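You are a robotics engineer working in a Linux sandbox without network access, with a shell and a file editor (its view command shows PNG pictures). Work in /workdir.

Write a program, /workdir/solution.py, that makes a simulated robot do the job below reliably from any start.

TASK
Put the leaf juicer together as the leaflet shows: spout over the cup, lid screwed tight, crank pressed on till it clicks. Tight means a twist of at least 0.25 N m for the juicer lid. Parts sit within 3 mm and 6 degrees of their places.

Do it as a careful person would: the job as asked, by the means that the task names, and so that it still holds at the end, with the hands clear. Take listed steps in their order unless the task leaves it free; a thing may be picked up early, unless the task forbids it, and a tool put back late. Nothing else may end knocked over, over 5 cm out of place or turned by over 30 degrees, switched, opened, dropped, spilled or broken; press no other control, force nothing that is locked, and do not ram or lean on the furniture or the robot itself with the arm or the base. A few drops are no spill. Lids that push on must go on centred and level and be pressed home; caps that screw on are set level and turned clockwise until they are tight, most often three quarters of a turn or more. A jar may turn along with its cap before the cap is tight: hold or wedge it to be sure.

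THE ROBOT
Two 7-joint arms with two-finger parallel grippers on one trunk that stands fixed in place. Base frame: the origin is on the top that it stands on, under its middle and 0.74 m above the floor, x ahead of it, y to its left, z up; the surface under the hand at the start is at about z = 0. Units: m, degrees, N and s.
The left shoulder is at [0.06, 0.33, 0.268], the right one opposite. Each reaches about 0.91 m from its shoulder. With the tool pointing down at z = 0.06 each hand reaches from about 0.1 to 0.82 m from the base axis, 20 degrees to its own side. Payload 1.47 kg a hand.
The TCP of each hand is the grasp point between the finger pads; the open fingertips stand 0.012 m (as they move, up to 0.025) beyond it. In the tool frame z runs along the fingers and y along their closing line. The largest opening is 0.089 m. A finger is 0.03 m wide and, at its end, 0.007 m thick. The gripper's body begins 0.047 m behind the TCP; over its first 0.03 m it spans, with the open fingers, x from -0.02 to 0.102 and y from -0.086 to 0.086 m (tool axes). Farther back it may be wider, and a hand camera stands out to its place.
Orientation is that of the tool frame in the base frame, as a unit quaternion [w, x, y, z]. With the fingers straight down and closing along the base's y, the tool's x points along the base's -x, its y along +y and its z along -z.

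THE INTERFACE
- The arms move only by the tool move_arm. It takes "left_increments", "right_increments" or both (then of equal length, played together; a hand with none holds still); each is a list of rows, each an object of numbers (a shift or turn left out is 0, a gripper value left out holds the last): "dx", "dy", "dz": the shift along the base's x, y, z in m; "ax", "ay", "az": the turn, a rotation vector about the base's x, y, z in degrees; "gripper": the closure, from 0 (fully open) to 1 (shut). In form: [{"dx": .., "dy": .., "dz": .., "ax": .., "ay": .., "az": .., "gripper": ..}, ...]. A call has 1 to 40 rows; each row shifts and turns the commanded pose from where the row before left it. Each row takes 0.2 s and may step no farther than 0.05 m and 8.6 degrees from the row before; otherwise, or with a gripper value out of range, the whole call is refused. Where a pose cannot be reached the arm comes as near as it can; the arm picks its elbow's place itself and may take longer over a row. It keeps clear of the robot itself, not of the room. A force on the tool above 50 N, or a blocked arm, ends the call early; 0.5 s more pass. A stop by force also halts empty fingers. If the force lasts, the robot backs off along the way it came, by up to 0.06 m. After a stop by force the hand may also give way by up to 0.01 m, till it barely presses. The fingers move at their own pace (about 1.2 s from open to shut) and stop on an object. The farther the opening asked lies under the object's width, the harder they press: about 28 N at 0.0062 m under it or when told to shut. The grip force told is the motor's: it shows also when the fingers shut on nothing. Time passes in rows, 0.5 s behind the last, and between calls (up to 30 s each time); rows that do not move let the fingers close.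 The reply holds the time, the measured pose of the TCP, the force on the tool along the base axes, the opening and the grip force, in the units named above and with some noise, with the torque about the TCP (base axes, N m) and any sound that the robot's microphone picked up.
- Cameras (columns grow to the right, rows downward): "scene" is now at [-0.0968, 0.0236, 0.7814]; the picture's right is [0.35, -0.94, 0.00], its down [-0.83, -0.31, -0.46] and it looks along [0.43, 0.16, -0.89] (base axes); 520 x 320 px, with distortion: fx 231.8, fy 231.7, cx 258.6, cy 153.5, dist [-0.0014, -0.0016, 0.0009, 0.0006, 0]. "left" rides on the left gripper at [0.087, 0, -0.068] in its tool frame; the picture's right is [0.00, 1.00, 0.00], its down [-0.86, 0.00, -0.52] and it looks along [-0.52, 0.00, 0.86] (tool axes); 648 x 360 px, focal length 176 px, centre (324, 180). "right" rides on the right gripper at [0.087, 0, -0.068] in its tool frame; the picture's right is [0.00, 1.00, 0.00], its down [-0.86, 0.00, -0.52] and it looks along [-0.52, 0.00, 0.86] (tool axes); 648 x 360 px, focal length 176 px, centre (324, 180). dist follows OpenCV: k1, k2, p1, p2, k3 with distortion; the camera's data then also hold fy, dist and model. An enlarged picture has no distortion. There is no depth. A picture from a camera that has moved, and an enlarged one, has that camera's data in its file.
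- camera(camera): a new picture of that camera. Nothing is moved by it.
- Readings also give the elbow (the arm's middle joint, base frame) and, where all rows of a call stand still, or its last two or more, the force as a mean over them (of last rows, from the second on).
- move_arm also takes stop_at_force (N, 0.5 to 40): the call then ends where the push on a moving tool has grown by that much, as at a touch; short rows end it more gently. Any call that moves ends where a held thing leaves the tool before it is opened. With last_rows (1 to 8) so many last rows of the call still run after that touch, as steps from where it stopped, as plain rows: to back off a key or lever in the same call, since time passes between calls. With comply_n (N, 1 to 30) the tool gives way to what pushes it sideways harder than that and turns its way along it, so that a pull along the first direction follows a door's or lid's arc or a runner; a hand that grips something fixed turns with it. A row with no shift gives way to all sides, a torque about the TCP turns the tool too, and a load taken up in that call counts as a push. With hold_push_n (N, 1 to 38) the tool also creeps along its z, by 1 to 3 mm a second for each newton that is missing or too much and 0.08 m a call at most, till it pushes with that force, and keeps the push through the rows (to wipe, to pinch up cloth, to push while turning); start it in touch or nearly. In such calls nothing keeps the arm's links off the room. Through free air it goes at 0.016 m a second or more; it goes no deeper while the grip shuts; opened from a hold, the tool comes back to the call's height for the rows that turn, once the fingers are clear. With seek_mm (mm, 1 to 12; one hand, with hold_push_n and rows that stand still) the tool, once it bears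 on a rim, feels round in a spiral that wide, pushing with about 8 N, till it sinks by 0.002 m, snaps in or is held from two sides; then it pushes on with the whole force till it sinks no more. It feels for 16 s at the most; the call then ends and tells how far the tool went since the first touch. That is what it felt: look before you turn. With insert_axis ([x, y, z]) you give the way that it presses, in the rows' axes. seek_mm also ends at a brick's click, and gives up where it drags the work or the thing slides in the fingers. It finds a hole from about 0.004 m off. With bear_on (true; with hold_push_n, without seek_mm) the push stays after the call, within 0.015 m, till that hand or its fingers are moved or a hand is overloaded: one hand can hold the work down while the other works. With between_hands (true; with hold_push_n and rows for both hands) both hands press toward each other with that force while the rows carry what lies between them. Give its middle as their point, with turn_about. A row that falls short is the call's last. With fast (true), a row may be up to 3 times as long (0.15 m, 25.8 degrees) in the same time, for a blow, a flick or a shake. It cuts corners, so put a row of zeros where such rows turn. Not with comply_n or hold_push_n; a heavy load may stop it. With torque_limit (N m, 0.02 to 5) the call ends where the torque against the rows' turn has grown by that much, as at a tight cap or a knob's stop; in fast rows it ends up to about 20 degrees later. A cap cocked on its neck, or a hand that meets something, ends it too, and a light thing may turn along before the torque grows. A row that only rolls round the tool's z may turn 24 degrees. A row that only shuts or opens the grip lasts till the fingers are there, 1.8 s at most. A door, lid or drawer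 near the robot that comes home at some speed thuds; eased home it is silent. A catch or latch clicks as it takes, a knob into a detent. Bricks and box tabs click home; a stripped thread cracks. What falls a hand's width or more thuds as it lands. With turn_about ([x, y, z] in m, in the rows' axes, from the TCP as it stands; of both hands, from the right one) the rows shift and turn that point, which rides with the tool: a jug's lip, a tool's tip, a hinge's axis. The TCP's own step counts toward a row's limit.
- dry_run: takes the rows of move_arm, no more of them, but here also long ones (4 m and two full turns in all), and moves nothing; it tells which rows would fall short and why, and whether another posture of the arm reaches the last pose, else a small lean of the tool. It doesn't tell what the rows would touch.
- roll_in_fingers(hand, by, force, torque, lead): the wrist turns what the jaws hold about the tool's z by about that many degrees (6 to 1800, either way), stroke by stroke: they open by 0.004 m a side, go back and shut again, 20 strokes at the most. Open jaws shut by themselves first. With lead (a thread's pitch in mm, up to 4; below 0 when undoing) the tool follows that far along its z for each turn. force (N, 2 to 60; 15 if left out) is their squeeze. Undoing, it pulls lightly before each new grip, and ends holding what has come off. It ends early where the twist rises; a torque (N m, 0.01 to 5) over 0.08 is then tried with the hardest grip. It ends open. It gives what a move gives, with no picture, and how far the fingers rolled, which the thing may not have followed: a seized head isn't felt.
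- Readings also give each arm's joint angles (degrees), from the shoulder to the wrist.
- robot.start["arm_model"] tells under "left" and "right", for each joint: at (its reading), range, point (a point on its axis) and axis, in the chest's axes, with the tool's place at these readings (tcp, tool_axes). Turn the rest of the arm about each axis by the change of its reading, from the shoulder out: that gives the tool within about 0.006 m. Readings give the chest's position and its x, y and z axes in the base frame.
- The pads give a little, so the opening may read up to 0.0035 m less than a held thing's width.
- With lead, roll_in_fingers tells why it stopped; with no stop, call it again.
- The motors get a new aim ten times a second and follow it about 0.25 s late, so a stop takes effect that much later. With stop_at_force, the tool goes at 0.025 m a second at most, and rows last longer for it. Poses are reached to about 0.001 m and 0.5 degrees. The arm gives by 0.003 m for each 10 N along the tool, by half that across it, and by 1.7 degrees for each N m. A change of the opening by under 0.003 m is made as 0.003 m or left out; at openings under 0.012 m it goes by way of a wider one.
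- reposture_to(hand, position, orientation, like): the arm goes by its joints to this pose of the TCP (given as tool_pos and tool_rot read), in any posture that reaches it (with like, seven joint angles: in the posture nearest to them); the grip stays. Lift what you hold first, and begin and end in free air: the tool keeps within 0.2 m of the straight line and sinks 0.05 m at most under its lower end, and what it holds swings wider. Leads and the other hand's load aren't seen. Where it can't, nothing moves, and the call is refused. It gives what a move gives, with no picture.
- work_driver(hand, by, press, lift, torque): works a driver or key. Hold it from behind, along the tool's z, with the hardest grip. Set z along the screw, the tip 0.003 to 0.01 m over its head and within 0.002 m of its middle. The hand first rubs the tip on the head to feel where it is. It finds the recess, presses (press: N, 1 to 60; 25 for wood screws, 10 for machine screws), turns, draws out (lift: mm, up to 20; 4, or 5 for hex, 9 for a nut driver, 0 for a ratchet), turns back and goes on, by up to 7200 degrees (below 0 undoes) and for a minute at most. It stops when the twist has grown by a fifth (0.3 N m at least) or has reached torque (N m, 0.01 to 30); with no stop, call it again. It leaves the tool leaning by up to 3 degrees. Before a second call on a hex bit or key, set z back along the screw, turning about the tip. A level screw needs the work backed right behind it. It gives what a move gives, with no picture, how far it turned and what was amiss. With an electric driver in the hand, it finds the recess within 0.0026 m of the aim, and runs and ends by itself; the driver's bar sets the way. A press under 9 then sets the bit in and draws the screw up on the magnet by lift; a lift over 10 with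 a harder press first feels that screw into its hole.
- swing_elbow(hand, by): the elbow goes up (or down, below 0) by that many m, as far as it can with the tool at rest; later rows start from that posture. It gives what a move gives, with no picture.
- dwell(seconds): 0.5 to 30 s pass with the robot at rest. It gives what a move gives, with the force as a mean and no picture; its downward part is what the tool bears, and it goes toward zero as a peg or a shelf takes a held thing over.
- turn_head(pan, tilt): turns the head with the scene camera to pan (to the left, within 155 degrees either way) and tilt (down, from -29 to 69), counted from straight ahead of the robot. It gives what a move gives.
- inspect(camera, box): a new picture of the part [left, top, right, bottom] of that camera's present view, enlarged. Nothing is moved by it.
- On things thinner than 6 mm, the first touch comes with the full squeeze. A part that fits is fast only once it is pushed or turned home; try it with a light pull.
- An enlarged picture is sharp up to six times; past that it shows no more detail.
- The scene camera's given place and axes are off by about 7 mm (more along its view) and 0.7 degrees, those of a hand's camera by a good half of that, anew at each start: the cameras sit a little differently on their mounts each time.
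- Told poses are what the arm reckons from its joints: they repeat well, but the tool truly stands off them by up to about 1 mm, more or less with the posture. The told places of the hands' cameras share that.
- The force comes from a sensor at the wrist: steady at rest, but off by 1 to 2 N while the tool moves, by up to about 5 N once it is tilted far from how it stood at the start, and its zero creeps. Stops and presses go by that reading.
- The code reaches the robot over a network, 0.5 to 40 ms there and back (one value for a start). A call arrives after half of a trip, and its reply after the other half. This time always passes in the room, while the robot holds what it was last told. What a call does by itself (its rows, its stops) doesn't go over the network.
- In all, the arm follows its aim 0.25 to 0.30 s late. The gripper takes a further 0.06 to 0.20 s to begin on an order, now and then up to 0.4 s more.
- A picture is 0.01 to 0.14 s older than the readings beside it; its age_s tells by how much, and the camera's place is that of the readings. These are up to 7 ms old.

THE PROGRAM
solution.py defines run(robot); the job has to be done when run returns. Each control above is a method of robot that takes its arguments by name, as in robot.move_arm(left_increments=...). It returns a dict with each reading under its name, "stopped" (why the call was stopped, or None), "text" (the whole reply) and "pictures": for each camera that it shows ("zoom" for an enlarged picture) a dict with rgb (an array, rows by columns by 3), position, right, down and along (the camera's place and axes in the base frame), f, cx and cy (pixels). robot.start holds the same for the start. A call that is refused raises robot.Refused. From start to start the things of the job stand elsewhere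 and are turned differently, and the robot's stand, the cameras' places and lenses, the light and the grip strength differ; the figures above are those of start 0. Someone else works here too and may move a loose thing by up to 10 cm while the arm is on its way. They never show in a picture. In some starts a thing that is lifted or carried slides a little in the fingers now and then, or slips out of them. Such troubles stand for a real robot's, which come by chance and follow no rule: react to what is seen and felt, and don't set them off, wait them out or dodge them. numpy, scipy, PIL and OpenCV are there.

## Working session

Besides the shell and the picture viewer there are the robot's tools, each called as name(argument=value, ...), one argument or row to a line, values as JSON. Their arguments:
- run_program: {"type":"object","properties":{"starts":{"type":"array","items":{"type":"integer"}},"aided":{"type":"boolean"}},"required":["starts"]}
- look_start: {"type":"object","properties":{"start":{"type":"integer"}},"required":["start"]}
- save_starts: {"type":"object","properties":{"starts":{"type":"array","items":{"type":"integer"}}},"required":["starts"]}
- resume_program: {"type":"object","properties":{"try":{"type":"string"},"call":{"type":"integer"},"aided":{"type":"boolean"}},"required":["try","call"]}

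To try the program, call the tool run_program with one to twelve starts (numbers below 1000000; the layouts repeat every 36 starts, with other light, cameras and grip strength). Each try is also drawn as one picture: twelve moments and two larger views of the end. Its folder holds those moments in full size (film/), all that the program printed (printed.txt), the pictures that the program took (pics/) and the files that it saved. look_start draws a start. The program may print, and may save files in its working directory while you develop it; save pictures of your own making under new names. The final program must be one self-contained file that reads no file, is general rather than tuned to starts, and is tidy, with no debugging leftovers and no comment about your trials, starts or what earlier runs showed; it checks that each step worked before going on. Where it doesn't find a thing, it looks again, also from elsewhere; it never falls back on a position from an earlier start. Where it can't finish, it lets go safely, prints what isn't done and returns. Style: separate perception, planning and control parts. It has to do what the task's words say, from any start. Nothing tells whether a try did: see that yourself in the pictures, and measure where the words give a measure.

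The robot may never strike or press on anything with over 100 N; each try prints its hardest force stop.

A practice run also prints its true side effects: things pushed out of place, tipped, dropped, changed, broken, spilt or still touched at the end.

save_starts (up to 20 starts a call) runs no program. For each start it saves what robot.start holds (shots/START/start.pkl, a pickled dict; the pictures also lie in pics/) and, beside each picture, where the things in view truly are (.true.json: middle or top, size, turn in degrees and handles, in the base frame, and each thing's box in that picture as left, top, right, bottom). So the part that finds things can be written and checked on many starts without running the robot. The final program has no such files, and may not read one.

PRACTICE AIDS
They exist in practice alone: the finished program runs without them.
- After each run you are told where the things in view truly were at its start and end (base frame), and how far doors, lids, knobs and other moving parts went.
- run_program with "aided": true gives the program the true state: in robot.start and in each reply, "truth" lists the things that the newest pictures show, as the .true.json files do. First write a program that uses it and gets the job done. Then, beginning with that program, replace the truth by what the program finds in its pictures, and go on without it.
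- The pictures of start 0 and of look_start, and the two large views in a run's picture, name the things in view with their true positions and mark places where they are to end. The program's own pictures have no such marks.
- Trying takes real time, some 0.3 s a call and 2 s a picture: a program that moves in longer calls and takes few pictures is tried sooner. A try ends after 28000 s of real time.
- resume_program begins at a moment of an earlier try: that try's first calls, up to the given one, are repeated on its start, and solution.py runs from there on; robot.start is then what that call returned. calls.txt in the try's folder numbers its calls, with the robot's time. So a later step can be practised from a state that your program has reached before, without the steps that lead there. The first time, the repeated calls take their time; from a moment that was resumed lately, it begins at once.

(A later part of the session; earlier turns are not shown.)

```bash
cd /workdir && ls && wc -l src/*.py && cat dev/build.sh && cat src/10_geometry.py src/20_models.py
```

```text
backup
dev
pics
runs
shots
solution.py
src
start0
tmp
   312 src/10_geometry.py
   102 src/20_models.py
    91 src/22_things.py
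    78 src/25_arm.py
    54 src/27_world.py
   186 src/30_views.py
    68 src/35_fit.py
   128 src/40_detect.py
   164 src/45_eyes.py
   209 src/50_routes.py
   203 src/55_grasps.py
   119 src/60_control.py
   375 src/70_job.py
  2089 total
#!/bin/sh
# build.sh [final]
cd /workdir
if [ "$1" = final ]; then cat src/*.py > solution.py; else cat src/*.py dev/trace.py dev/rec.py > solution.py; fi
python3 -c "import ast;ast.parse(open('/workdir/solution.py').read())"; wc -l solution.py
"""Puts the leaf juicer together with two arms.

The parts of the program, in order: geometry, models of the things and of the robot, perception,
planning, control, and the job itself.
"""

import collections
import dataclasses
import functools
import itertools
import math

import cv2
import numpy as np
from scipy.sparse.csgraph import dijkstra
from scipy.spatial.transform import Rotation

MM = 0.001
X_AXIS, Y_AXIS, Z_AXIS = np.eye(3)
SIDES = ("left", "right")


class Trouble(Exception):
    """A step didn't work out."""


# ======================================================================================
# Geometry: poses are 4 x 4 matrices, lengths are metres, angles are degrees
# ======================================================================================

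def pose(position=(0, 0, 0), rotation=None):
    result = np.eye(4)
    result[:3, 3] = position
    if rotation is not None:
        result[:3, :3] = rotation
    return result


def shift(x=0.0, y=0.0, z=0.0):
    return pose((x, y, z))


def turn(axis, angle):
    return pose(rotation=Rotation.from_rotvec(np.multiply(axis, angle), degrees=True).as_matrix())


def flat_pose(x, y, z=0.0, yaw=0.0):
    """A level pose, or an array of them if any argument is an array."""
    x, y, z, yaw = np.broadcast_arrays(x, y, z, np.radians(yaw))
    result = np.tile(np.eye(4), (*x.shape, 1, 1))
    result[..., :3, 3] = np.stack([x, y, z], -1)
    result[..., 0, 0] = result[..., 1, 1] = np.cos(yaw)
    result[..., 1, 0], result[..., 0, 1] = np.sin(yaw), -np.sin(yaw)
    return result


def inverse(frame):
    return pose(-frame[:3, :3].T @ frame[:3, 3], frame[:3, :3].T)


def apply(frame, points):
    """Points carried by a pose, or by each of an array of poses."""
    if frame.ndim == 2:
        return np.asarray(points) @ frame[:3, :3].T + frame[:3, 3]
    return points @ frame[:, :3, :3].transpose(0, 2, 1) + frame[:, None, :3, 3]


def twist_pose(twist):
    """Pose of a small motion: three shifts, then a rotation vector in radians."""
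    return pose(twist[:3], Rotation.from_rotvec(twist[3:]).as_matrix())


def twist_of(frame):
    return np.r_[frame[:3, 3], Rotation.from_matrix(frame[:3, :3]).as_rotvec()]


def yaw_of(frame):
    return np.degrees(np.arctan2(frame[..., 1, 0], frame[..., 0, 0]))


def tilt_of(frame):
    return np.degrees(np.arccos(np.clip(frame[..., 2, 2], -1, 1)))


def angle_between(first, second):
    return np.degrees(Rotation.from_matrix(first[:3, :3].T @ second[:3, :3]).magnitude())


def distance(first, second):
    return np.linalg.norm(first[:3, 3] - second[:3, 3])


def wrap(angle):
    return (angle + 180.0) % 360.0 - 180.0


def length(vectors):
    return np.sqrt(np.einsum("...i,...i", vectors, vectors))


def unit(vectors):
    return vectors / (length(vectors)[..., None] + 1e-12)


def gaps_between(points, centres, radii):
    """How far each point lies outside each of these balls."""
    squared = length(points)[..., None] ** 2 - 2 * points @ np.swapaxes(centres, -1, -2) + length(centres)[..., None, :] ** 2
    return np.sqrt(abs(squared)) - radii


def grid(*axes):
    """All combinations of the values on these axes, one row each."""
    return np.stack(np.meshgrid(*axes, indexing="ij"), -1).reshape(-1, len(axes))


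class Lathe:
    """A solid of revolution about a line along z, from its (radius, z) profile in mm.

    The profile runs up the outside first. Only the corners listed in `creases` show as edges.
    """

    def __init__(self, profile, paint=None, at=(0, 0), creases=None):
        self.profile, self.paint = np.array(profile, float) * MM, paint
        self.origin = np.array([*at, 0.0]) * MM
        chosen = range(len(profile)) if creases is None else creases
        self.circles = sorted({tuple(self.profile[i]) for i in chosen if self.profile[i, 0] > 0})

    def edges(self, eye, spacing):
        """Points, tangents and outward nudges along the creases and the outline seen from eye."""
        found = []
        for radius, z in self.circles:
            phi = np.linspace(0, 2 * np.pi, int(2 * np.pi * radius / spacing) + 4, endpoint=False)
            radial = np.c_[np.cos(phi), np.sin(phi), 0 * phi]
            found.append((radius * radial + z * Z_AXIS, np.c_[-radial[:, 1], radial[:, 0], 0 * phi], 0 * radial))
        eye = eye - self.origin
        for (r0, z0), (r1, z1) in zip(self.profile, self.profile[1:]):
            if z1 - z0 < 2 * MM:
                continue
            cosine = (r0 + (r1 - r0) / (z1 - z0) * (eye[2] - z0)) / (np.hypot(*eye[:2]) + 1e-9)
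            if abs(cosine) >= 1:
                continue
            count = int((z1 - z0) / spacing) + 1
            share = (np.arange(count)[:, None] + 0.5) / count
            for side in (-1, 1):
                phi = np.arctan2(eye[1], eye[0]) + side * np.arccos(cosine)
                radial = np.array([np.cos(phi), np.sin(phi), 0])
                foot, along = r0 * radial + z0 * Z_AXIS, (r1 - r0) * radial + (z1 - z0) * Z_AXIS
                found.append((foot + share * along, np.tile(unit(along), (count, 1)),
                              np.tile(0.2 * MM * radial, (count, 1))))
        return [(points + self.origin, tangents, nudges) for points, tangents, nudges in found]

    def first_hit(self, starts, rays, beyond):
        """How far each unit ray runs until it meets the surface, farther than `beyond`."""
        starts = starts - self.origin
        nearest = np.full(len(rays), np.inf)
        aa = (rays[:, :2] ** 2).sum(1)
        ab = (rays[:, :2] * starts[:, :2]).sum(1)
        bb = (starts[:, :2] ** 2).sum(1)
        with np.errstate(divide="ignore", invalid="ignore"):
            for (r0, z0), (r1, z1) in zip(self.profile, self.profile[1:]):
                if abs(z1 - z0) < 1e-7:
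                    t = (z0 - starts[:, 2]) / rays[:, 2]
                    squared = aa * t * t + 2 * ab * t + bb
                    hits = [(t, (squared >= min(r0, r1) ** 2) & (squared <= max(r0, r1) ** 2))]
                else:
                    slope = (r1 - r0) / (z1 - z0)
                    width, growth = r0 + slope * (starts[:, 2] - z0), slope * rays[:, 2]
                    a, b = aa - growth ** 2, ab - width * growth
                    root = np.sqrt(b * b - a * (bb - width ** 2))
                    hits = [(t, abs(starts[:, 2] + t * rays[:, 2] - (z0 + z1) / 2) <= abs(z1 - z0) / 2)
                            for t in ((-b - root) / a, (-b + root) / a)]
                for t, inside in hits:
                    nearest = np.where(inside & (t > beyond) & (t < nearest), t, nearest)
        return nearest

    def gap(self, points):
        """How far points lie outside the cylinder round this solid; below zero inside it."""
        (_, low), (radius, high) = self.profile.min(0), self.profile.max(0)
        aside = length(points[:, :2] - self.origin[:2]) - radius
        above = abs(points[:, 2] - (low + high) / 2) - (high - low) / 2
        return np.hypot(np.maximum(aside, 0), np.maximum(above, 0)) + np.minimum(np.maximum(aside, above), 0)

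    def skin(self, spacing):
        points = []
        for (r0, z0), (r1, z1) in zip(self.profile, self.profile[1:]):
            for share in np.linspace(0, 1, int(np.hypot(r1 - r0, z1 - z0) / spacing) + 2):
                radius, z = r0 + share * (r1 - r0), z0 + share * (z1 - z0)
                phi = np.linspace(0, 2 * np.pi, 4 * int(np.pi / 2 * radius / spacing + 1), endpoint=False)
                points.append(np.c_[radius * np.cos(phi), radius * np.sin(phi), z + 0 * phi])
        return np.unique(np.round(np.vstack(points) + self.origin, 6), axis=0)


class Block:
    """A box from its x, y and z spans in mm. Its edges along the axes in `creases` show."""

    def __init__(self, x, y, z, paint=None, creases=""):
        self.low, self.high = np.sort(np.array([x, y, z], float)).T * MM
        self.paint, self.creases = paint, creases

    def edges(self, eye, spacing):
        lines = [[corner, np.where(np.arange(3) == axis, self.high, corner)]
                 for axis in map("xyz".index, self.creases)
                 for corner in grid(*zip(self.low, self.high)) if corner[axis] == self.low[axis]]
        return Lines(*np.divide(lines, MM)).edges(eye, spacing)

    def first_hit(self, starts, rays, beyond):
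        with np.errstate(divide="ignore", invalid="ignore"):
            low, high = (self.low - starts) / rays, (self.high - starts) / rays
            enter, leave = np.minimum(low, high).max(1), np.maximum(low, high).min(1)
        return np.where((leave > enter) & (leave > beyond), np.maximum(enter, beyond), np.inf)

    def gap(self, points):
        outside = np.maximum(self.low - points, points - self.high)
        return length(np.maximum(outside, 0)) + np.minimum(np.maximum.reduce(list(outside.T)), 0)

    def skin(self, spacing):
        points = grid(*[np.linspace(a, b, int((b - a) / spacing) + 2) for a, b in zip(self.low, self.high)])
        return points[((points == self.low) | (points == self.high)).any(1)]


class Balls:
    """Spheres, from their centres and radii in metres."""

    def __init__(self, centres, radii):
        self.centres, self.radii = centres, radii

    def first_hit(self, starts, rays, beyond):
        along = rays @ self.centres.T - (rays * starts).sum(1, keepdims=True)
        squared = (starts ** 2).sum(1, keepdims=True) - 2 * starts @ self.centres.T + (self.centres ** 2).sum(1)
        inside = along ** 2 - squared + self.radii ** 2
        return np.where((inside > 0) & (along > beyond), along - np.sqrt(abs(inside)), np.inf).min(1)

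    def gap(self, points):
        return gaps_between(points, self.centres, self.radii).min(1)

    def skin(self, spacing):
        return np.vstack([self.centres + self.radii[:, None] * way for way in np.r_[np.eye(3), -np.eye(3)]])


class Lines:
    """Straight edges that belong to no solid of their own, as runs of corners in mm."""

    def __init__(self, *runs):
        self.ends = [(np.multiply(a, MM), np.multiply(b, MM)) for run in runs for a, b in zip(run, run[1:])]

    def edges(self, eye, spacing):
        found = []
        for start, end in self.ends:
            count = int(np.linalg.norm(end - start) / spacing) + 1
            points = start + (np.arange(count)[:, None] + 0.5) / count * (end - start)
            found.append((points, np.tile(unit(end - start), (count, 1)), 0 * points))
        return found

    def skin(self, spacing):
        return np.vstack(self.ends)


class Shape:
    """Solids that move as one. A clear shape hides nothing, not even its own far edges."""

    def __init__(self, *solids, lines=None, clear=False):
        self.solids, self.clear = solids, clear
        self.drawn = solids + ((lines,) if lines else ())

    def first_hit(self, frame, starts, rays, beyond=0.0):
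        """For each solid, how far the rays run until they meet it."""
        starts, rays = apply(inverse(frame), starts), rays @ frame[:3, :3]
        starts = np.broadcast_to(starts, rays.shape)
        return np.array([solid.first_hit(starts, rays, beyond) for solid in self.solids])

    def gap(self, frame, points):
        """How far points lie outside the placed shape; far off, it is somewhat less than that."""
        local = apply(inverse(frame), np.reshape(points, (-1, 3)))
        gaps = length(local - self.middle) - self.radius
        near = gaps < 0.15
        if near.any():
            gaps[near] = functools.reduce(np.minimum, [solid.gap(local[near]) for solid in self.solids])
        return gaps.reshape(np.shape(points)[:-1])

    def visible_edges(self, eye, spacing):
        """Edge points and their tangents that the shape doesn't hide from an eye in its own frame."""
        pieces = [piece for solid in self.drawn for piece in solid.edges(eye, spacing)]
        points, tangents, nudges = map(np.vstack, zip(*pieces))
        if self.clear:
            return points, tangents
        starts = points + nudges
        seen = np.isinf(self.first_hit(np.eye(4), starts, unit(eye - starts), 0.3 * MM)).all(0)
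        return points[seen], tangents[seen]

    def visible_patches(self, eye, count=26):
        """Points spread evenly over what an eye in the shape's frame sees of it, their paints, and a halo round it."""
        across = unit(np.cross(self.middle - eye, [0.01, 0.02, 1]))
        upward = unit(np.cross(across, self.middle - eye))
        plane = self.middle + grid(*[np.linspace(-1.25, 1.25, count) * self.radius] * 2) @ [across, upward]
        rays = unit(plane - eye)
        hits = self.first_hit(np.eye(4), eye, rays)
        met = np.isfinite(hits).any(0)
        paints = np.array([solid.paint for solid in self.solids])[hits.argmin(0)]
        cells = cv2.distanceTransform((~met).reshape(count, count).astype(np.uint8), cv2.DIST_L2, 3).ravel()
        return eye + rays[met] * hits.min(0)[met, None], paints[met], plane[(cells > 1.5) & (cells < 2.5)]

    def skin(self):
        return np.vstack([solid.skin(14 * MM) for solid in self.solids or self.drawn])

    def middle(self):
        return (self.skin.min(0) + self.skin.max(0)) / 2

    def radius(self):
        return np.linalg.norm(self.skin - self.middle, axis=1).max() * 1.03


# ======================================================================================
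# Models: the robot's body, the furniture and the juicer's parts (sizes in mm)
# ======================================================================================

WIDEST = 0.0888
TOOL_DOWN = turn(Y_AXIS, 180)
CAMERA_MOUNT = shift(0.087, 0, -0.068) @ turn(Y_AXIS, -31.13) @ turn(Z_AXIS, 90)
ARM_FOOT = Shape(Lathe([(0, 0), (64, 0), (64, 14), (0, 14)]), Lathe([(0, 14), (50, 14), (50, 320), (0, 320)]),
                 Block((-105, 0), (-25, 25), (10, 60)))
MAST = Shape(Lathe([(0, 0), (50, 0), (50, 88), (0, 88)]), Block((-110, 73), (-26, 26), (88, 107)),
             Balls(np.linspace((0, 0, 0.11), (-0.14, 0, 0.66), 30), np.full(30, 0.02)))

# Rods that fill out the right arm when it stands straight up: link, both ends measured from the
# shoulder, radius. The left arm is its mirror image.
ARM_RODS = (
    (2, (0, 82, 0), (0, 82, 50), 52),
    (2, (0, 70, 80), (0, 0, 130), 50),
    (2, (0, 0, 130), (0, 0, 190), 48),
    (3, (0, 0, 190), (52, -20, 293), 50),
    (4, (52, 55, 293), (-25, 50, 380), 48),
    (4, (-25, 30, 400), (-25, 0, 450), 46),
    (5, (-25, 0, 450), (-25, 0, 540), 44),
    (5, (-25, 30, 570), (-25, 50, 636), 40),
    (6, (-25, -15, 636), (-101, 0, 636), 42),
    (6, (-101, 0, 610), (-101, 0, 690), 42),
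    (7, (-101, 0, 715), (-101, 0, 730), 47),
)


def fingertip(opening):
    """How far the fingertips stand beyond the tool's centre point at this opening."""
    return np.sqrt(0.055 ** 2 - (opening / 2 - 0.0089) ** 2) - 0.03004


@functools.cache
def gripper(opening_mm):
    """The hand with its camera, in the tool's frame."""
    half, tip = opening_mm / 2, fingertip(opening_mm * MM) / MM
    fingers = [Block((-width, width), (side * inner, side * outer), span) for side in (1, -1)
               for width, inner, outer, span in ((16, half, half + 7, (tip - 41, tip)),
                                                 (9.5, half + 7, half + 14, (tip - 42, tip - 9)),
                                                 (16, half + 3, half + 22, (tip - 62, tip - 36)),
                                                 (8, half + 15, 60 + 0.64 * half, (-88, tip - 52)))]
    return Shape(*fingers, Block((-28, 28), (-53, 53), (-100, -46)), Block((-38, 38), (-50, 50), (-150, -100)),
                 Block((-59, -30), (-17, 17), (-119, -82)), Block((35, 80), (-6, 6), (-126, -85)),
                 Block((74, 111), (-15, 15), (-99, -63)))


def hand_balls(opening):
    """Centres and radii of balls that wrap the hand, in the tool's frame."""
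    half, tip = opening / MM / 2, fingertip(opening) / MM
    pairs = [(0, half + 6, tip - 15, 22), (0, half + 14, tip - 46, 26), (0, 0.64 * half + 36, -62, 30), (0, 22, -80, 42)]
    balls = np.array([(x, side * y, z, radius) for x, y, z, radius in pairs for side in (1, -1)]
                     + [(0, 0, -125, 54), (92, 0, -81, 29), (58, 0, -105, 26), (-44, 0, -100, 26)]) * MM
    return balls[:, :3], balls[:, 3]


def finger_outline(opening):
    """The fingers' edges that the hand's own camera sees against the background."""
    tip, runs = fingertip(opening) / MM, []
    for side in (1, -1):
        for run in ([(16.7, 7.05, -4), (16.7, 7.05, -9)], [(9.4, 13.75, -16), (9.4, 13.75, -34)],
                    [(13, 3.5, 1.3), (13, 6.5, 1.3)], [(9, 0, -2.2), (-9, 0, -2.2)],
                    [(-13.9, 0.15, -7), (-13.9, 0.15, -34)]):
            runs.append([(x, side * (opening / MM / 2 + y), tip + z) for x, y, z in run])
    return Shape(lines=Lines(*runs), clear=True)


def square(half, z):
    return [(half, half, z), (-half, half, z), (-half, -half, z), (half, -half, z), (half, half, z)]


BASE = Shape(
    Block((-60, 116), (-50, 50), (2.2, 9), "pine", "xy"), Block((-57, 113), (-47, 47), (0, 12), "pine"),
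    Block((-27, 27), (-27, 27), (12, 78), "pine"),
    *[Block(x, y, (78, 90), "pine") for side in ((19, 27), (-19, -27)) for x, y in ((side, (-27, 27)), ((-27, 27), side))],
    Lathe([(30.8, 12), (30.8, 15.6), (27.05, 15.6), (27.05, 12)], "pine", at=(66.7, 0)),
    *[Lathe([(4.5, 12), (2.9, 14.8), (0, 14.8)], "steel", at=(x, y), creases=[1]) for x in (-48, 104) for y in (-38, 38)],
    lines=Lines(square(27, 90), square(19, 90), square(19, 78), square(27, 12),
                *[[(x, y, 12), (x, y, 90)] for x in (-27, 27) for y in (-27, 27)]))
CUP = Shape(Lathe([(0, 0), (26, 0), (26, 52), (24.2, 52), (24.6, 2.4), (0, 2.4)], "glass"), clear=True)
SIEVE = Shape(Lathe([(0, 0), (20.2, 0), (22.2, 2.8), (22.2, 3.2), (0, 3.2)], "steel", creases=[1, 2]),
              Lathe([(22.2, 3.2), (22.2, 14), (26.75, 14), (26.75, 24), (23.6, 24), (19.5, 20), (19.5, 3.2)], "orange",
                    creases=range(1, 7)))
BOWL = Shape(Lathe([(0, 13.5), (26, 13.5), (26, 70), (23.75, 70), (22.5, 68.7), (22.5, 18.4), (0, 18.4)], "white"),
             Block((-17.85, 17.85), (-17.85, 17.85), (0, 13.5), "white", "xyz"),
             Block((24, 58.2), (-7, 7), (14.5, 16.5), "white"),
             *[Block((24, 58.2), y, (14.5, 25.7), "white", "xy") for y in ((5.2, 7), (-5.2, -7))])
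BASKET = Shape(Lathe([(0, 0), (19.8, 0), (21.8, 2), (21.8, 50.5), (21.8, 61), (20.25, 61)], "steel"),
               Lathe([(20.25, 61), (19, 59.7), (19, 2.7), (0, 2.7)], "dim", creases=[1, 2]))
RING = Shape(Lathe([(26, 0), (26, 9.8), (22.75, 9.8), (22.75, 0), (26, 0)], "red"))
AUGER = Shape(Lathe([(0, 0), (15, 0), (17.6, 2.1), (17.6, 50), (13.6, 50), (13.6, 55.4), (0, 55.4)], "brown",
                    creases=[1, 2, 5]),
              Lathe([(6, 55.4), (6, 103.1), (4.2, 105), (0, 105)], "steel"))
LID = Shape(Lathe([(26.7, 22.5), (26.7, 0), (30.2, 0), (30.2, 25.5), (7, 25.5), (7, 22.5), (26.7, 22.5)], "lime"),
            Lathe([(9.2, 25.5), (9.2, 42.8), (7.4, 42.8), (7.4, 25.5)], "lime", at=(-19.2, 0), creases=[0, 1, 2]))
CRANK = Shape(Lathe([(6.6, 15), (6.6, 0), (11, 0), (11, 19), (9.5, 20.6), (0, 20.6)], "steel", creases=[1, 2, 3, 4]),
              Block((8, 57), (-7.4, 7.4), (0.2, 5.8), "steel", "x"),
              Lathe([(0, 0), (11, 0), (11, 7.3), (0, 7.3)], "steel", at=(65, 0)),
              Lathe([(8.2, 7.3), (11, 12.9), (11, 39.2), (8, 42.2), (0, 42.2)], "black", at=(65, 0)))
```

```bash
cd /workdir && cat src/22_things.py src/25_arm.py src/27_world.py
```

```text
# The table's frame lies in the middle of its top, with y toward the wall behind it.
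TABLE_HALF = np.array([0.70, 0.43])
TABLE = Shape(lines=Lines([(700, 430, 0), (-700, 430, 0), (-700, -430, 0), (700, -430, 0), (700, 430, 0)]), clear=True)
WALLS = Shape(Block((-1500, 1500), (430, 900), (-100, 1500)), Block((980, 1500), (-1500, 900), (-100, 1500)))
LEAFLET = Shape(Block((-210, 210), (0, 3), (0, 300), "paper", "xz"), Block((75, 195), (-1, 0), (12, 85), "pine", "xz"),
                Block((-195, -115), (-1, 0), (200, 240), "pine"),
                Block((-210, 210), (3, 165), (90, 140)), Block((-210, 210), (3, 90), (45, 225)))


@dataclasses.dataclass(frozen=True)
class Grip:
    """A way to hold a part, in mm and degrees."""

    width: float
    point: tuple           # where the fingers aim, in the part's frame
    pitch: float = 0       # angle of the fingers to the part's -z
    roll: float = 0        # turn of the hand about the fingers
    past: float = 0        # how far the fingertips go beyond the point
    aside: float = 0       # how far the hand stands off the point along its closing line
    spare: float = 16      # how much wider the fingers come on
    bearings: tuple = tuple(range(0, 360, 15))

    def hold(self, bearing):
        """The tool's pose in the part's frame."""
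        return (pose(np.multiply(self.point, MM)) @ turn(Z_AXIS, bearing) @ turn(Y_AXIS, self.pitch) @ TOOL_DOWN
                @ turn(Z_AXIS, self.roll) @ shift(0, self.aside * MM, self.past * MM - fingertip(self.width * MM)))


LEANING = (25, -25)                            # pitches that reach a standing part nearer or farther
ACROSS = (65, -65, 90, -90, 115, -115)         # pitches for a lying part; the first also stands it up


def grips(width, point, pitches, **options):
    return tuple(Grip(width, point, pitch, **options) for pitch in pitches)


@dataclasses.dataclass(eq=False)
class Thing:
    name: str
    shape: Shape
    rests: tuple = ((0, 0),)   # tilt and roll of each way it can lie on the table
    usual: int = 1             # how many of the first rests are usual ones
    plain: bool = False        # whether it looks the same all round its z
    keyed: bool = False        # whether it fits only when turned like the base
    grips: tuple = ()          # those from which it can be fitted
    other_grips: tuple = ()    # those that only serve to put it elsewhere or to turn it over
    seat: tuple = (0, 0)       # x and z in the base's frame at which it comes to rest when put in
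    guides: tuple = ()         # the things that it slides over or into, with the z at which it meets each

    def rest_poses(self):
        tipped = [turn(X_AXIS, tilt) @ turn(Z_AXIS, roll) for tilt, roll in self.rests]
        return [shift(z=-apply(frame, self.shape.skin)[:, 2].min()) @ frame for frame in tipped]

    @property
    def seat_pose(self):
        return shift(self.seat[0] * MM, 0, self.seat[1] * MM)


ANY_WAY_UP = ((0, 0), (90, 0), (180, 0))
leaflet = Thing("leaflet", LEAFLET, rests=((-27.8, 0),))
base = Thing("base", BASE)
cup = Thing("cup", CUP, ANY_WAY_UP, plain=True, seat=(66.7, 12), guides=((base, 15.6),),
            grips=(Grip(52, (0, 0, 30)),),
            other_grips=grips(52, (0, 0, 30), LEANING) + grips(52, (0, 0, 28), ACROSS, past=8))
sieve = Thing("sieve", SIEVE, ((0, 0), (180, 0)), plain=True, seat=(66.7, 50), guides=((base, 64),),
              grips=(Grip(53.5, (0, 0, 15)),), other_grips=grips(53.5, (0, 0, 12), LEANING))
bowl = Thing("bowl", BOWL, ((0, 0), (90, -20), (90, 200), (180, 0)), keyed=True, seat=(0, 78), guides=((base, 90),),
             grips=(Grip(52, (0, 0, 46), bearings=tuple(range(90, 271, 15))),),
             other_grips=grips(52, (0, 0, 46), (0, *LEANING)) + grips(52, (0, 0, 49), ACROSS, past=7)
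             + grips(52, (0, 0, 34), [-115], past=7))
basket = Thing("basket", BASKET, ANY_WAY_UP, plain=True, seat=(0, 97), guides=((bowl, 148),),
               grips=(Grip(43.6, (0, 0, 52)),),
               other_grips=grips(43.6, (0, 0, 42), LEANING) + grips(43.6, (0, 0, 32), ACROSS, past=8))
ring = Thing("seal ring", RING, plain=True, seat=(0, 148), guides=((basket, 158),),
             grips=tuple(Grip(8.5, (0, 0, 5.5), aside=aside, spare=10.5) for aside in (21.5, -21.5)),
             other_grips=tuple(Grip(8.5, (0, 0, 4.8), pitch, aside=aside, spare=10.5)
                               for pitch in (10, -10) for aside in (21.5, -21.5)))
auger = Thing("auger", AUGER, ((0, 0), (90, 0)), plain=True, seat=(0, 99.5), guides=((basket, 158),),
              grips=(Grip(12, (0, 0, 76)),),
              other_grips=grips(12, (0, 0, 76), LEANING) + grips(35.2, (0, 0, 32), ACROSS, past=5))
lid = Thing("lid", LID, seat=(0, 144), guides=((auger, 205), (ring, 158), (bowl, 148)),
            grips=(Grip(60.4, (0, 0, 9)),), other_grips=grips(60.4, (0, 0, 10), LEANING))
crank = Thing("crank", CRANK, ((90, 0), (-90, 0), (0, 0)), usual=2, keyed=True, seat=(0, 191.5), guides=((auger, 205),),
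              grips=(Grip(22, (0, 0, 4), bearings=(0, 180)),),
              other_grips=(Grip(22, (65, 0, 22)), *grips(22, (65, 0, 26), ACROSS, past=3, bearings=(90, 270)),
                           *[Grip(width, point, 90, roll, past=2, bearings=(65, 90, 115, 245, 270, 295))
                             for width, point in ((20.6, (0, 0, 10.3)), (42.2, (65, 0, 21.1))) for roll in (90, -90)]))
PARTS = (cup, sieve, bowl, basket, ring, auger, lid, crank)
SEARCH_ORDER = (lid, sieve, ring, auger, bowl, cup, basket, crank)   # those that could pass for others come last


class Arm:
    """One arm's chain of joints. Postures are rows of seven angles in radians."""

    def __init__(self, model, chest):
        points = apply(chest, model["point"])
        self.axes = unit(np.array(model["axis"])) @ chest[:3, :3].T
        self.home = chest @ pose(model["tcp"], Rotation.from_matrix(np.transpose(model["tool_axes"])).as_matrix())
        for joint, angle in enumerate(model["at"]):
            undo = pose(points[joint]) @ turn(self.axes[joint], -angle) @ pose(-points[joint])
            points[joint:], self.home = apply(undo, points[joint:]), undo @ self.home
            self.axes[joint:] = self.axes[joint:] @ undo[:3, :3].T
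        self.points, self.shoulder = points, points[1]
        self.foot = shift(*self.shoulder[:2])
        self.handed, self.outward = np.sign(self.axes[0, 2]), np.sign(self.shoulder[1])
        self.limits = np.radians(model["range"]).T
        self.skews = np.cross(np.eye(3), self.axes[:, None])
        balls = [(link, self.shoulder + np.multiply(place, (MM, self.handed * MM, MM)), radius * MM)
                 for link, start, end, radius in ARM_RODS
                 for place in np.linspace(start, end, int(np.linalg.norm(np.subtract(end, start)) / 40) + 2)]
        self.ball_links, self.ball_centres, self.ball_radii = map(np.array, zip(*balls))

    def links(self, postures):
        """How each link has moved from where it is when the arm stands straight up."""
        moved = np.tile(np.eye(4), (len(postures), 8, 1, 1))
        angles = postures[:, :, None, None]
        spins = np.eye(3) + np.sin(angles) * self.skews + (1 - np.cos(angles)) * (self.skews @ self.skews)
        moved[:, 1:, :3, :3] = spins
        moved[:, 1:, :3, 3] = self.points - (spins @ self.points[..., None])[..., 0]
        for joint in range(1, 7):
            moved[:, joint + 1] = moved[:, joint] @ moved[:, joint + 1]
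        return moved

    def tools(self, postures):
        return self.links(postures)[:, 7] @ self.home

    def balls(self, postures, in_hand=np.empty((0, 3))):
        """Where the centres of the balls that fill the arm are, followed by some points of the tool's frame."""
        moved = self.links(postures)
        return np.concatenate([*(apply(moved[:, link], self.ball_centres[self.ball_links == link]) for link in range(2, 8)),
                               apply(moved[:, 7] @ self.home, in_hand)], 1)

    def solve(self, targets, postures, rounds=8, locked=()):
        """Postures that put the tool on the targets with the least turning, and whether each does."""
        for _ in range(rounds):
            moved = self.links(postures)
            tools, spins = moved[:, 7] @ self.home, moved[:, :7, :3, :3]
            axes = (spins @ self.axes[..., None])[..., 0]
            levers = tools[:, None, :3, 3] - moved[:, :7, :3, 3] - (spins @ self.points[..., None])[..., 0]
            effects = np.concatenate([np.cross(axes, levers), 0.3 * axes], 2)
            effects[:, list(locked)] = 0
            twists = Rotation.from_matrix(targets[:, :3, :3] @ tools[:, :3, :3].transpose(0, 2, 1)).as_rotvec()
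            errors = np.c_[targets[:, :3, 3] - tools[:, :3, 3], 0.3 * twists]
            damped = effects.transpose(0, 2, 1) @ effects + 1e-4 * np.eye(6)
            steps = (effects @ np.linalg.solve(damped, errors[..., None]))[..., 0]
            postures = postures + steps / np.maximum(1, abs(steps).max(1, keepdims=True) / 0.5)
        return postures, np.linalg.norm(errors, axis=1) < 0.5 * MM

    def postures(self, targets, swivel):
        """Elbow-up postures for the targets, with the upper arm rolled by this angle."""
        away = targets[:, :3, 3] - 0.25 * targets[:, :3, 2] - self.shoulder
        seeds = np.tile(np.radians([0, 0, swivel, 110, 0, 70, 0]), (len(targets), 1))
        seeds[:, 0] = self.handed * np.arctan2(away[:, 1], away[:, 0]) - 0.7 * seeds[:, 2]
        roll = self.tools(seeds)[:, :3, :3].transpose(0, 2, 1) @ targets[:, :3, :3]
        seeds[:, 6] = np.sign(self.axes[6] @ self.home[:3, 2]) * np.arctan2(roll[:, 1, 0] - roll[:, 0, 1],
                                                                             roll[:, 0, 0] + roll[:, 1, 1])
        postures, solved = self.solve(targets, seeds, 16, locked=[2])
        return np.radians(wrap(np.degrees(postures))), solved

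    def past_mast(self, postures):
        """Whether the hand has swung inward as far as the mast, or farther."""
        x, y = (self.tools(postures)[:, :2, 3] - self.shoulder[:2]).T
        return np.degrees(np.arctan2(self.outward * y, x)) < -95

    def slack(self, postures):
        """How many degrees the nearest joint stop is away."""
        return np.degrees(np.minimum(postures - self.limits[0], self.limits[1] - postures)).min(-1)


class World:
    """What is known so far of the robot and of the things round it."""

    def __init__(self, start):
        chest = pose(start["chest position"], np.transpose(start["chest axes"]))
        self.arms = {side: Arm(start["arm_model"][side], chest) for side in SIDES}
        self.postures, self.tools, self.openings = {}, {}, {}
        self.table = None
        self.places = {}    # poses of the things that stand somewhere
        self.fitted = []    # the parts that are in the juicer
        self.loads = {}     # for a hand that holds a part: the part and its pose in the tool's frame
        self.read(start)

    def read(self, reply):
        for side in SIDES:
            rotation = Rotation.from_quat(np.roll(reply[f"{side}_tool_rot"], -1)).as_matrix()
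            self.tools[side] = pose(reply[f"{side}_tool_pos"], rotation)
            self.postures[side] = np.radians(reply[f"{side}_joint angles"])
            self.openings[side] = reply[f"{side}_opening"]

    def load_pose(self, side):
        return self.tools[side] @ self.loads[side][1]

    def things(self, without=()):
        """The placed shapes of what stands on the table or is held."""
        held = [(part, self.load_pose(side)) for side, (part, _) in self.loads.items()]
        return [(thing.shape, frame) for thing, frame in [*self.places.items(), *held] if thing not in without]

    def stands(self):
        """The placed shapes of those parts of the robot that never move."""
        return [(MAST, np.eye(4))] + [(ARM_FOOT, arm.foot) for arm in self.arms.values()]

    def body(self, side):
        """The placed shapes of an arm and its hand."""
        arm = self.arms[side]
        return [(Shape(Balls(arm.balls(self.postures[side][None])[0], arm.ball_radii)), np.eye(4)),
                (gripper(round(self.openings[side] / MM)), self.tools[side])]

    def robot_shapes(self):
        return self.stands() + self.body("left") + self.body("right")

    def on_table(self, points, margin):
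        return (abs(apply(inverse(self.table), points)[:, :2]) < TABLE_HALF - margin).all(1)

    def table_points(self, spacing, margin, z=0.0):
        spans = [np.arange(margin - half, half - margin, spacing) for half in TABLE_HALF]
        return apply(self.table, grid(*spans, [z]))


def room_at(points, solids):
    """How far points lie from the nearest of these placed shapes."""
    return np.min([shape.gap(frame, points) for shape, frame in solids], axis=0)
```

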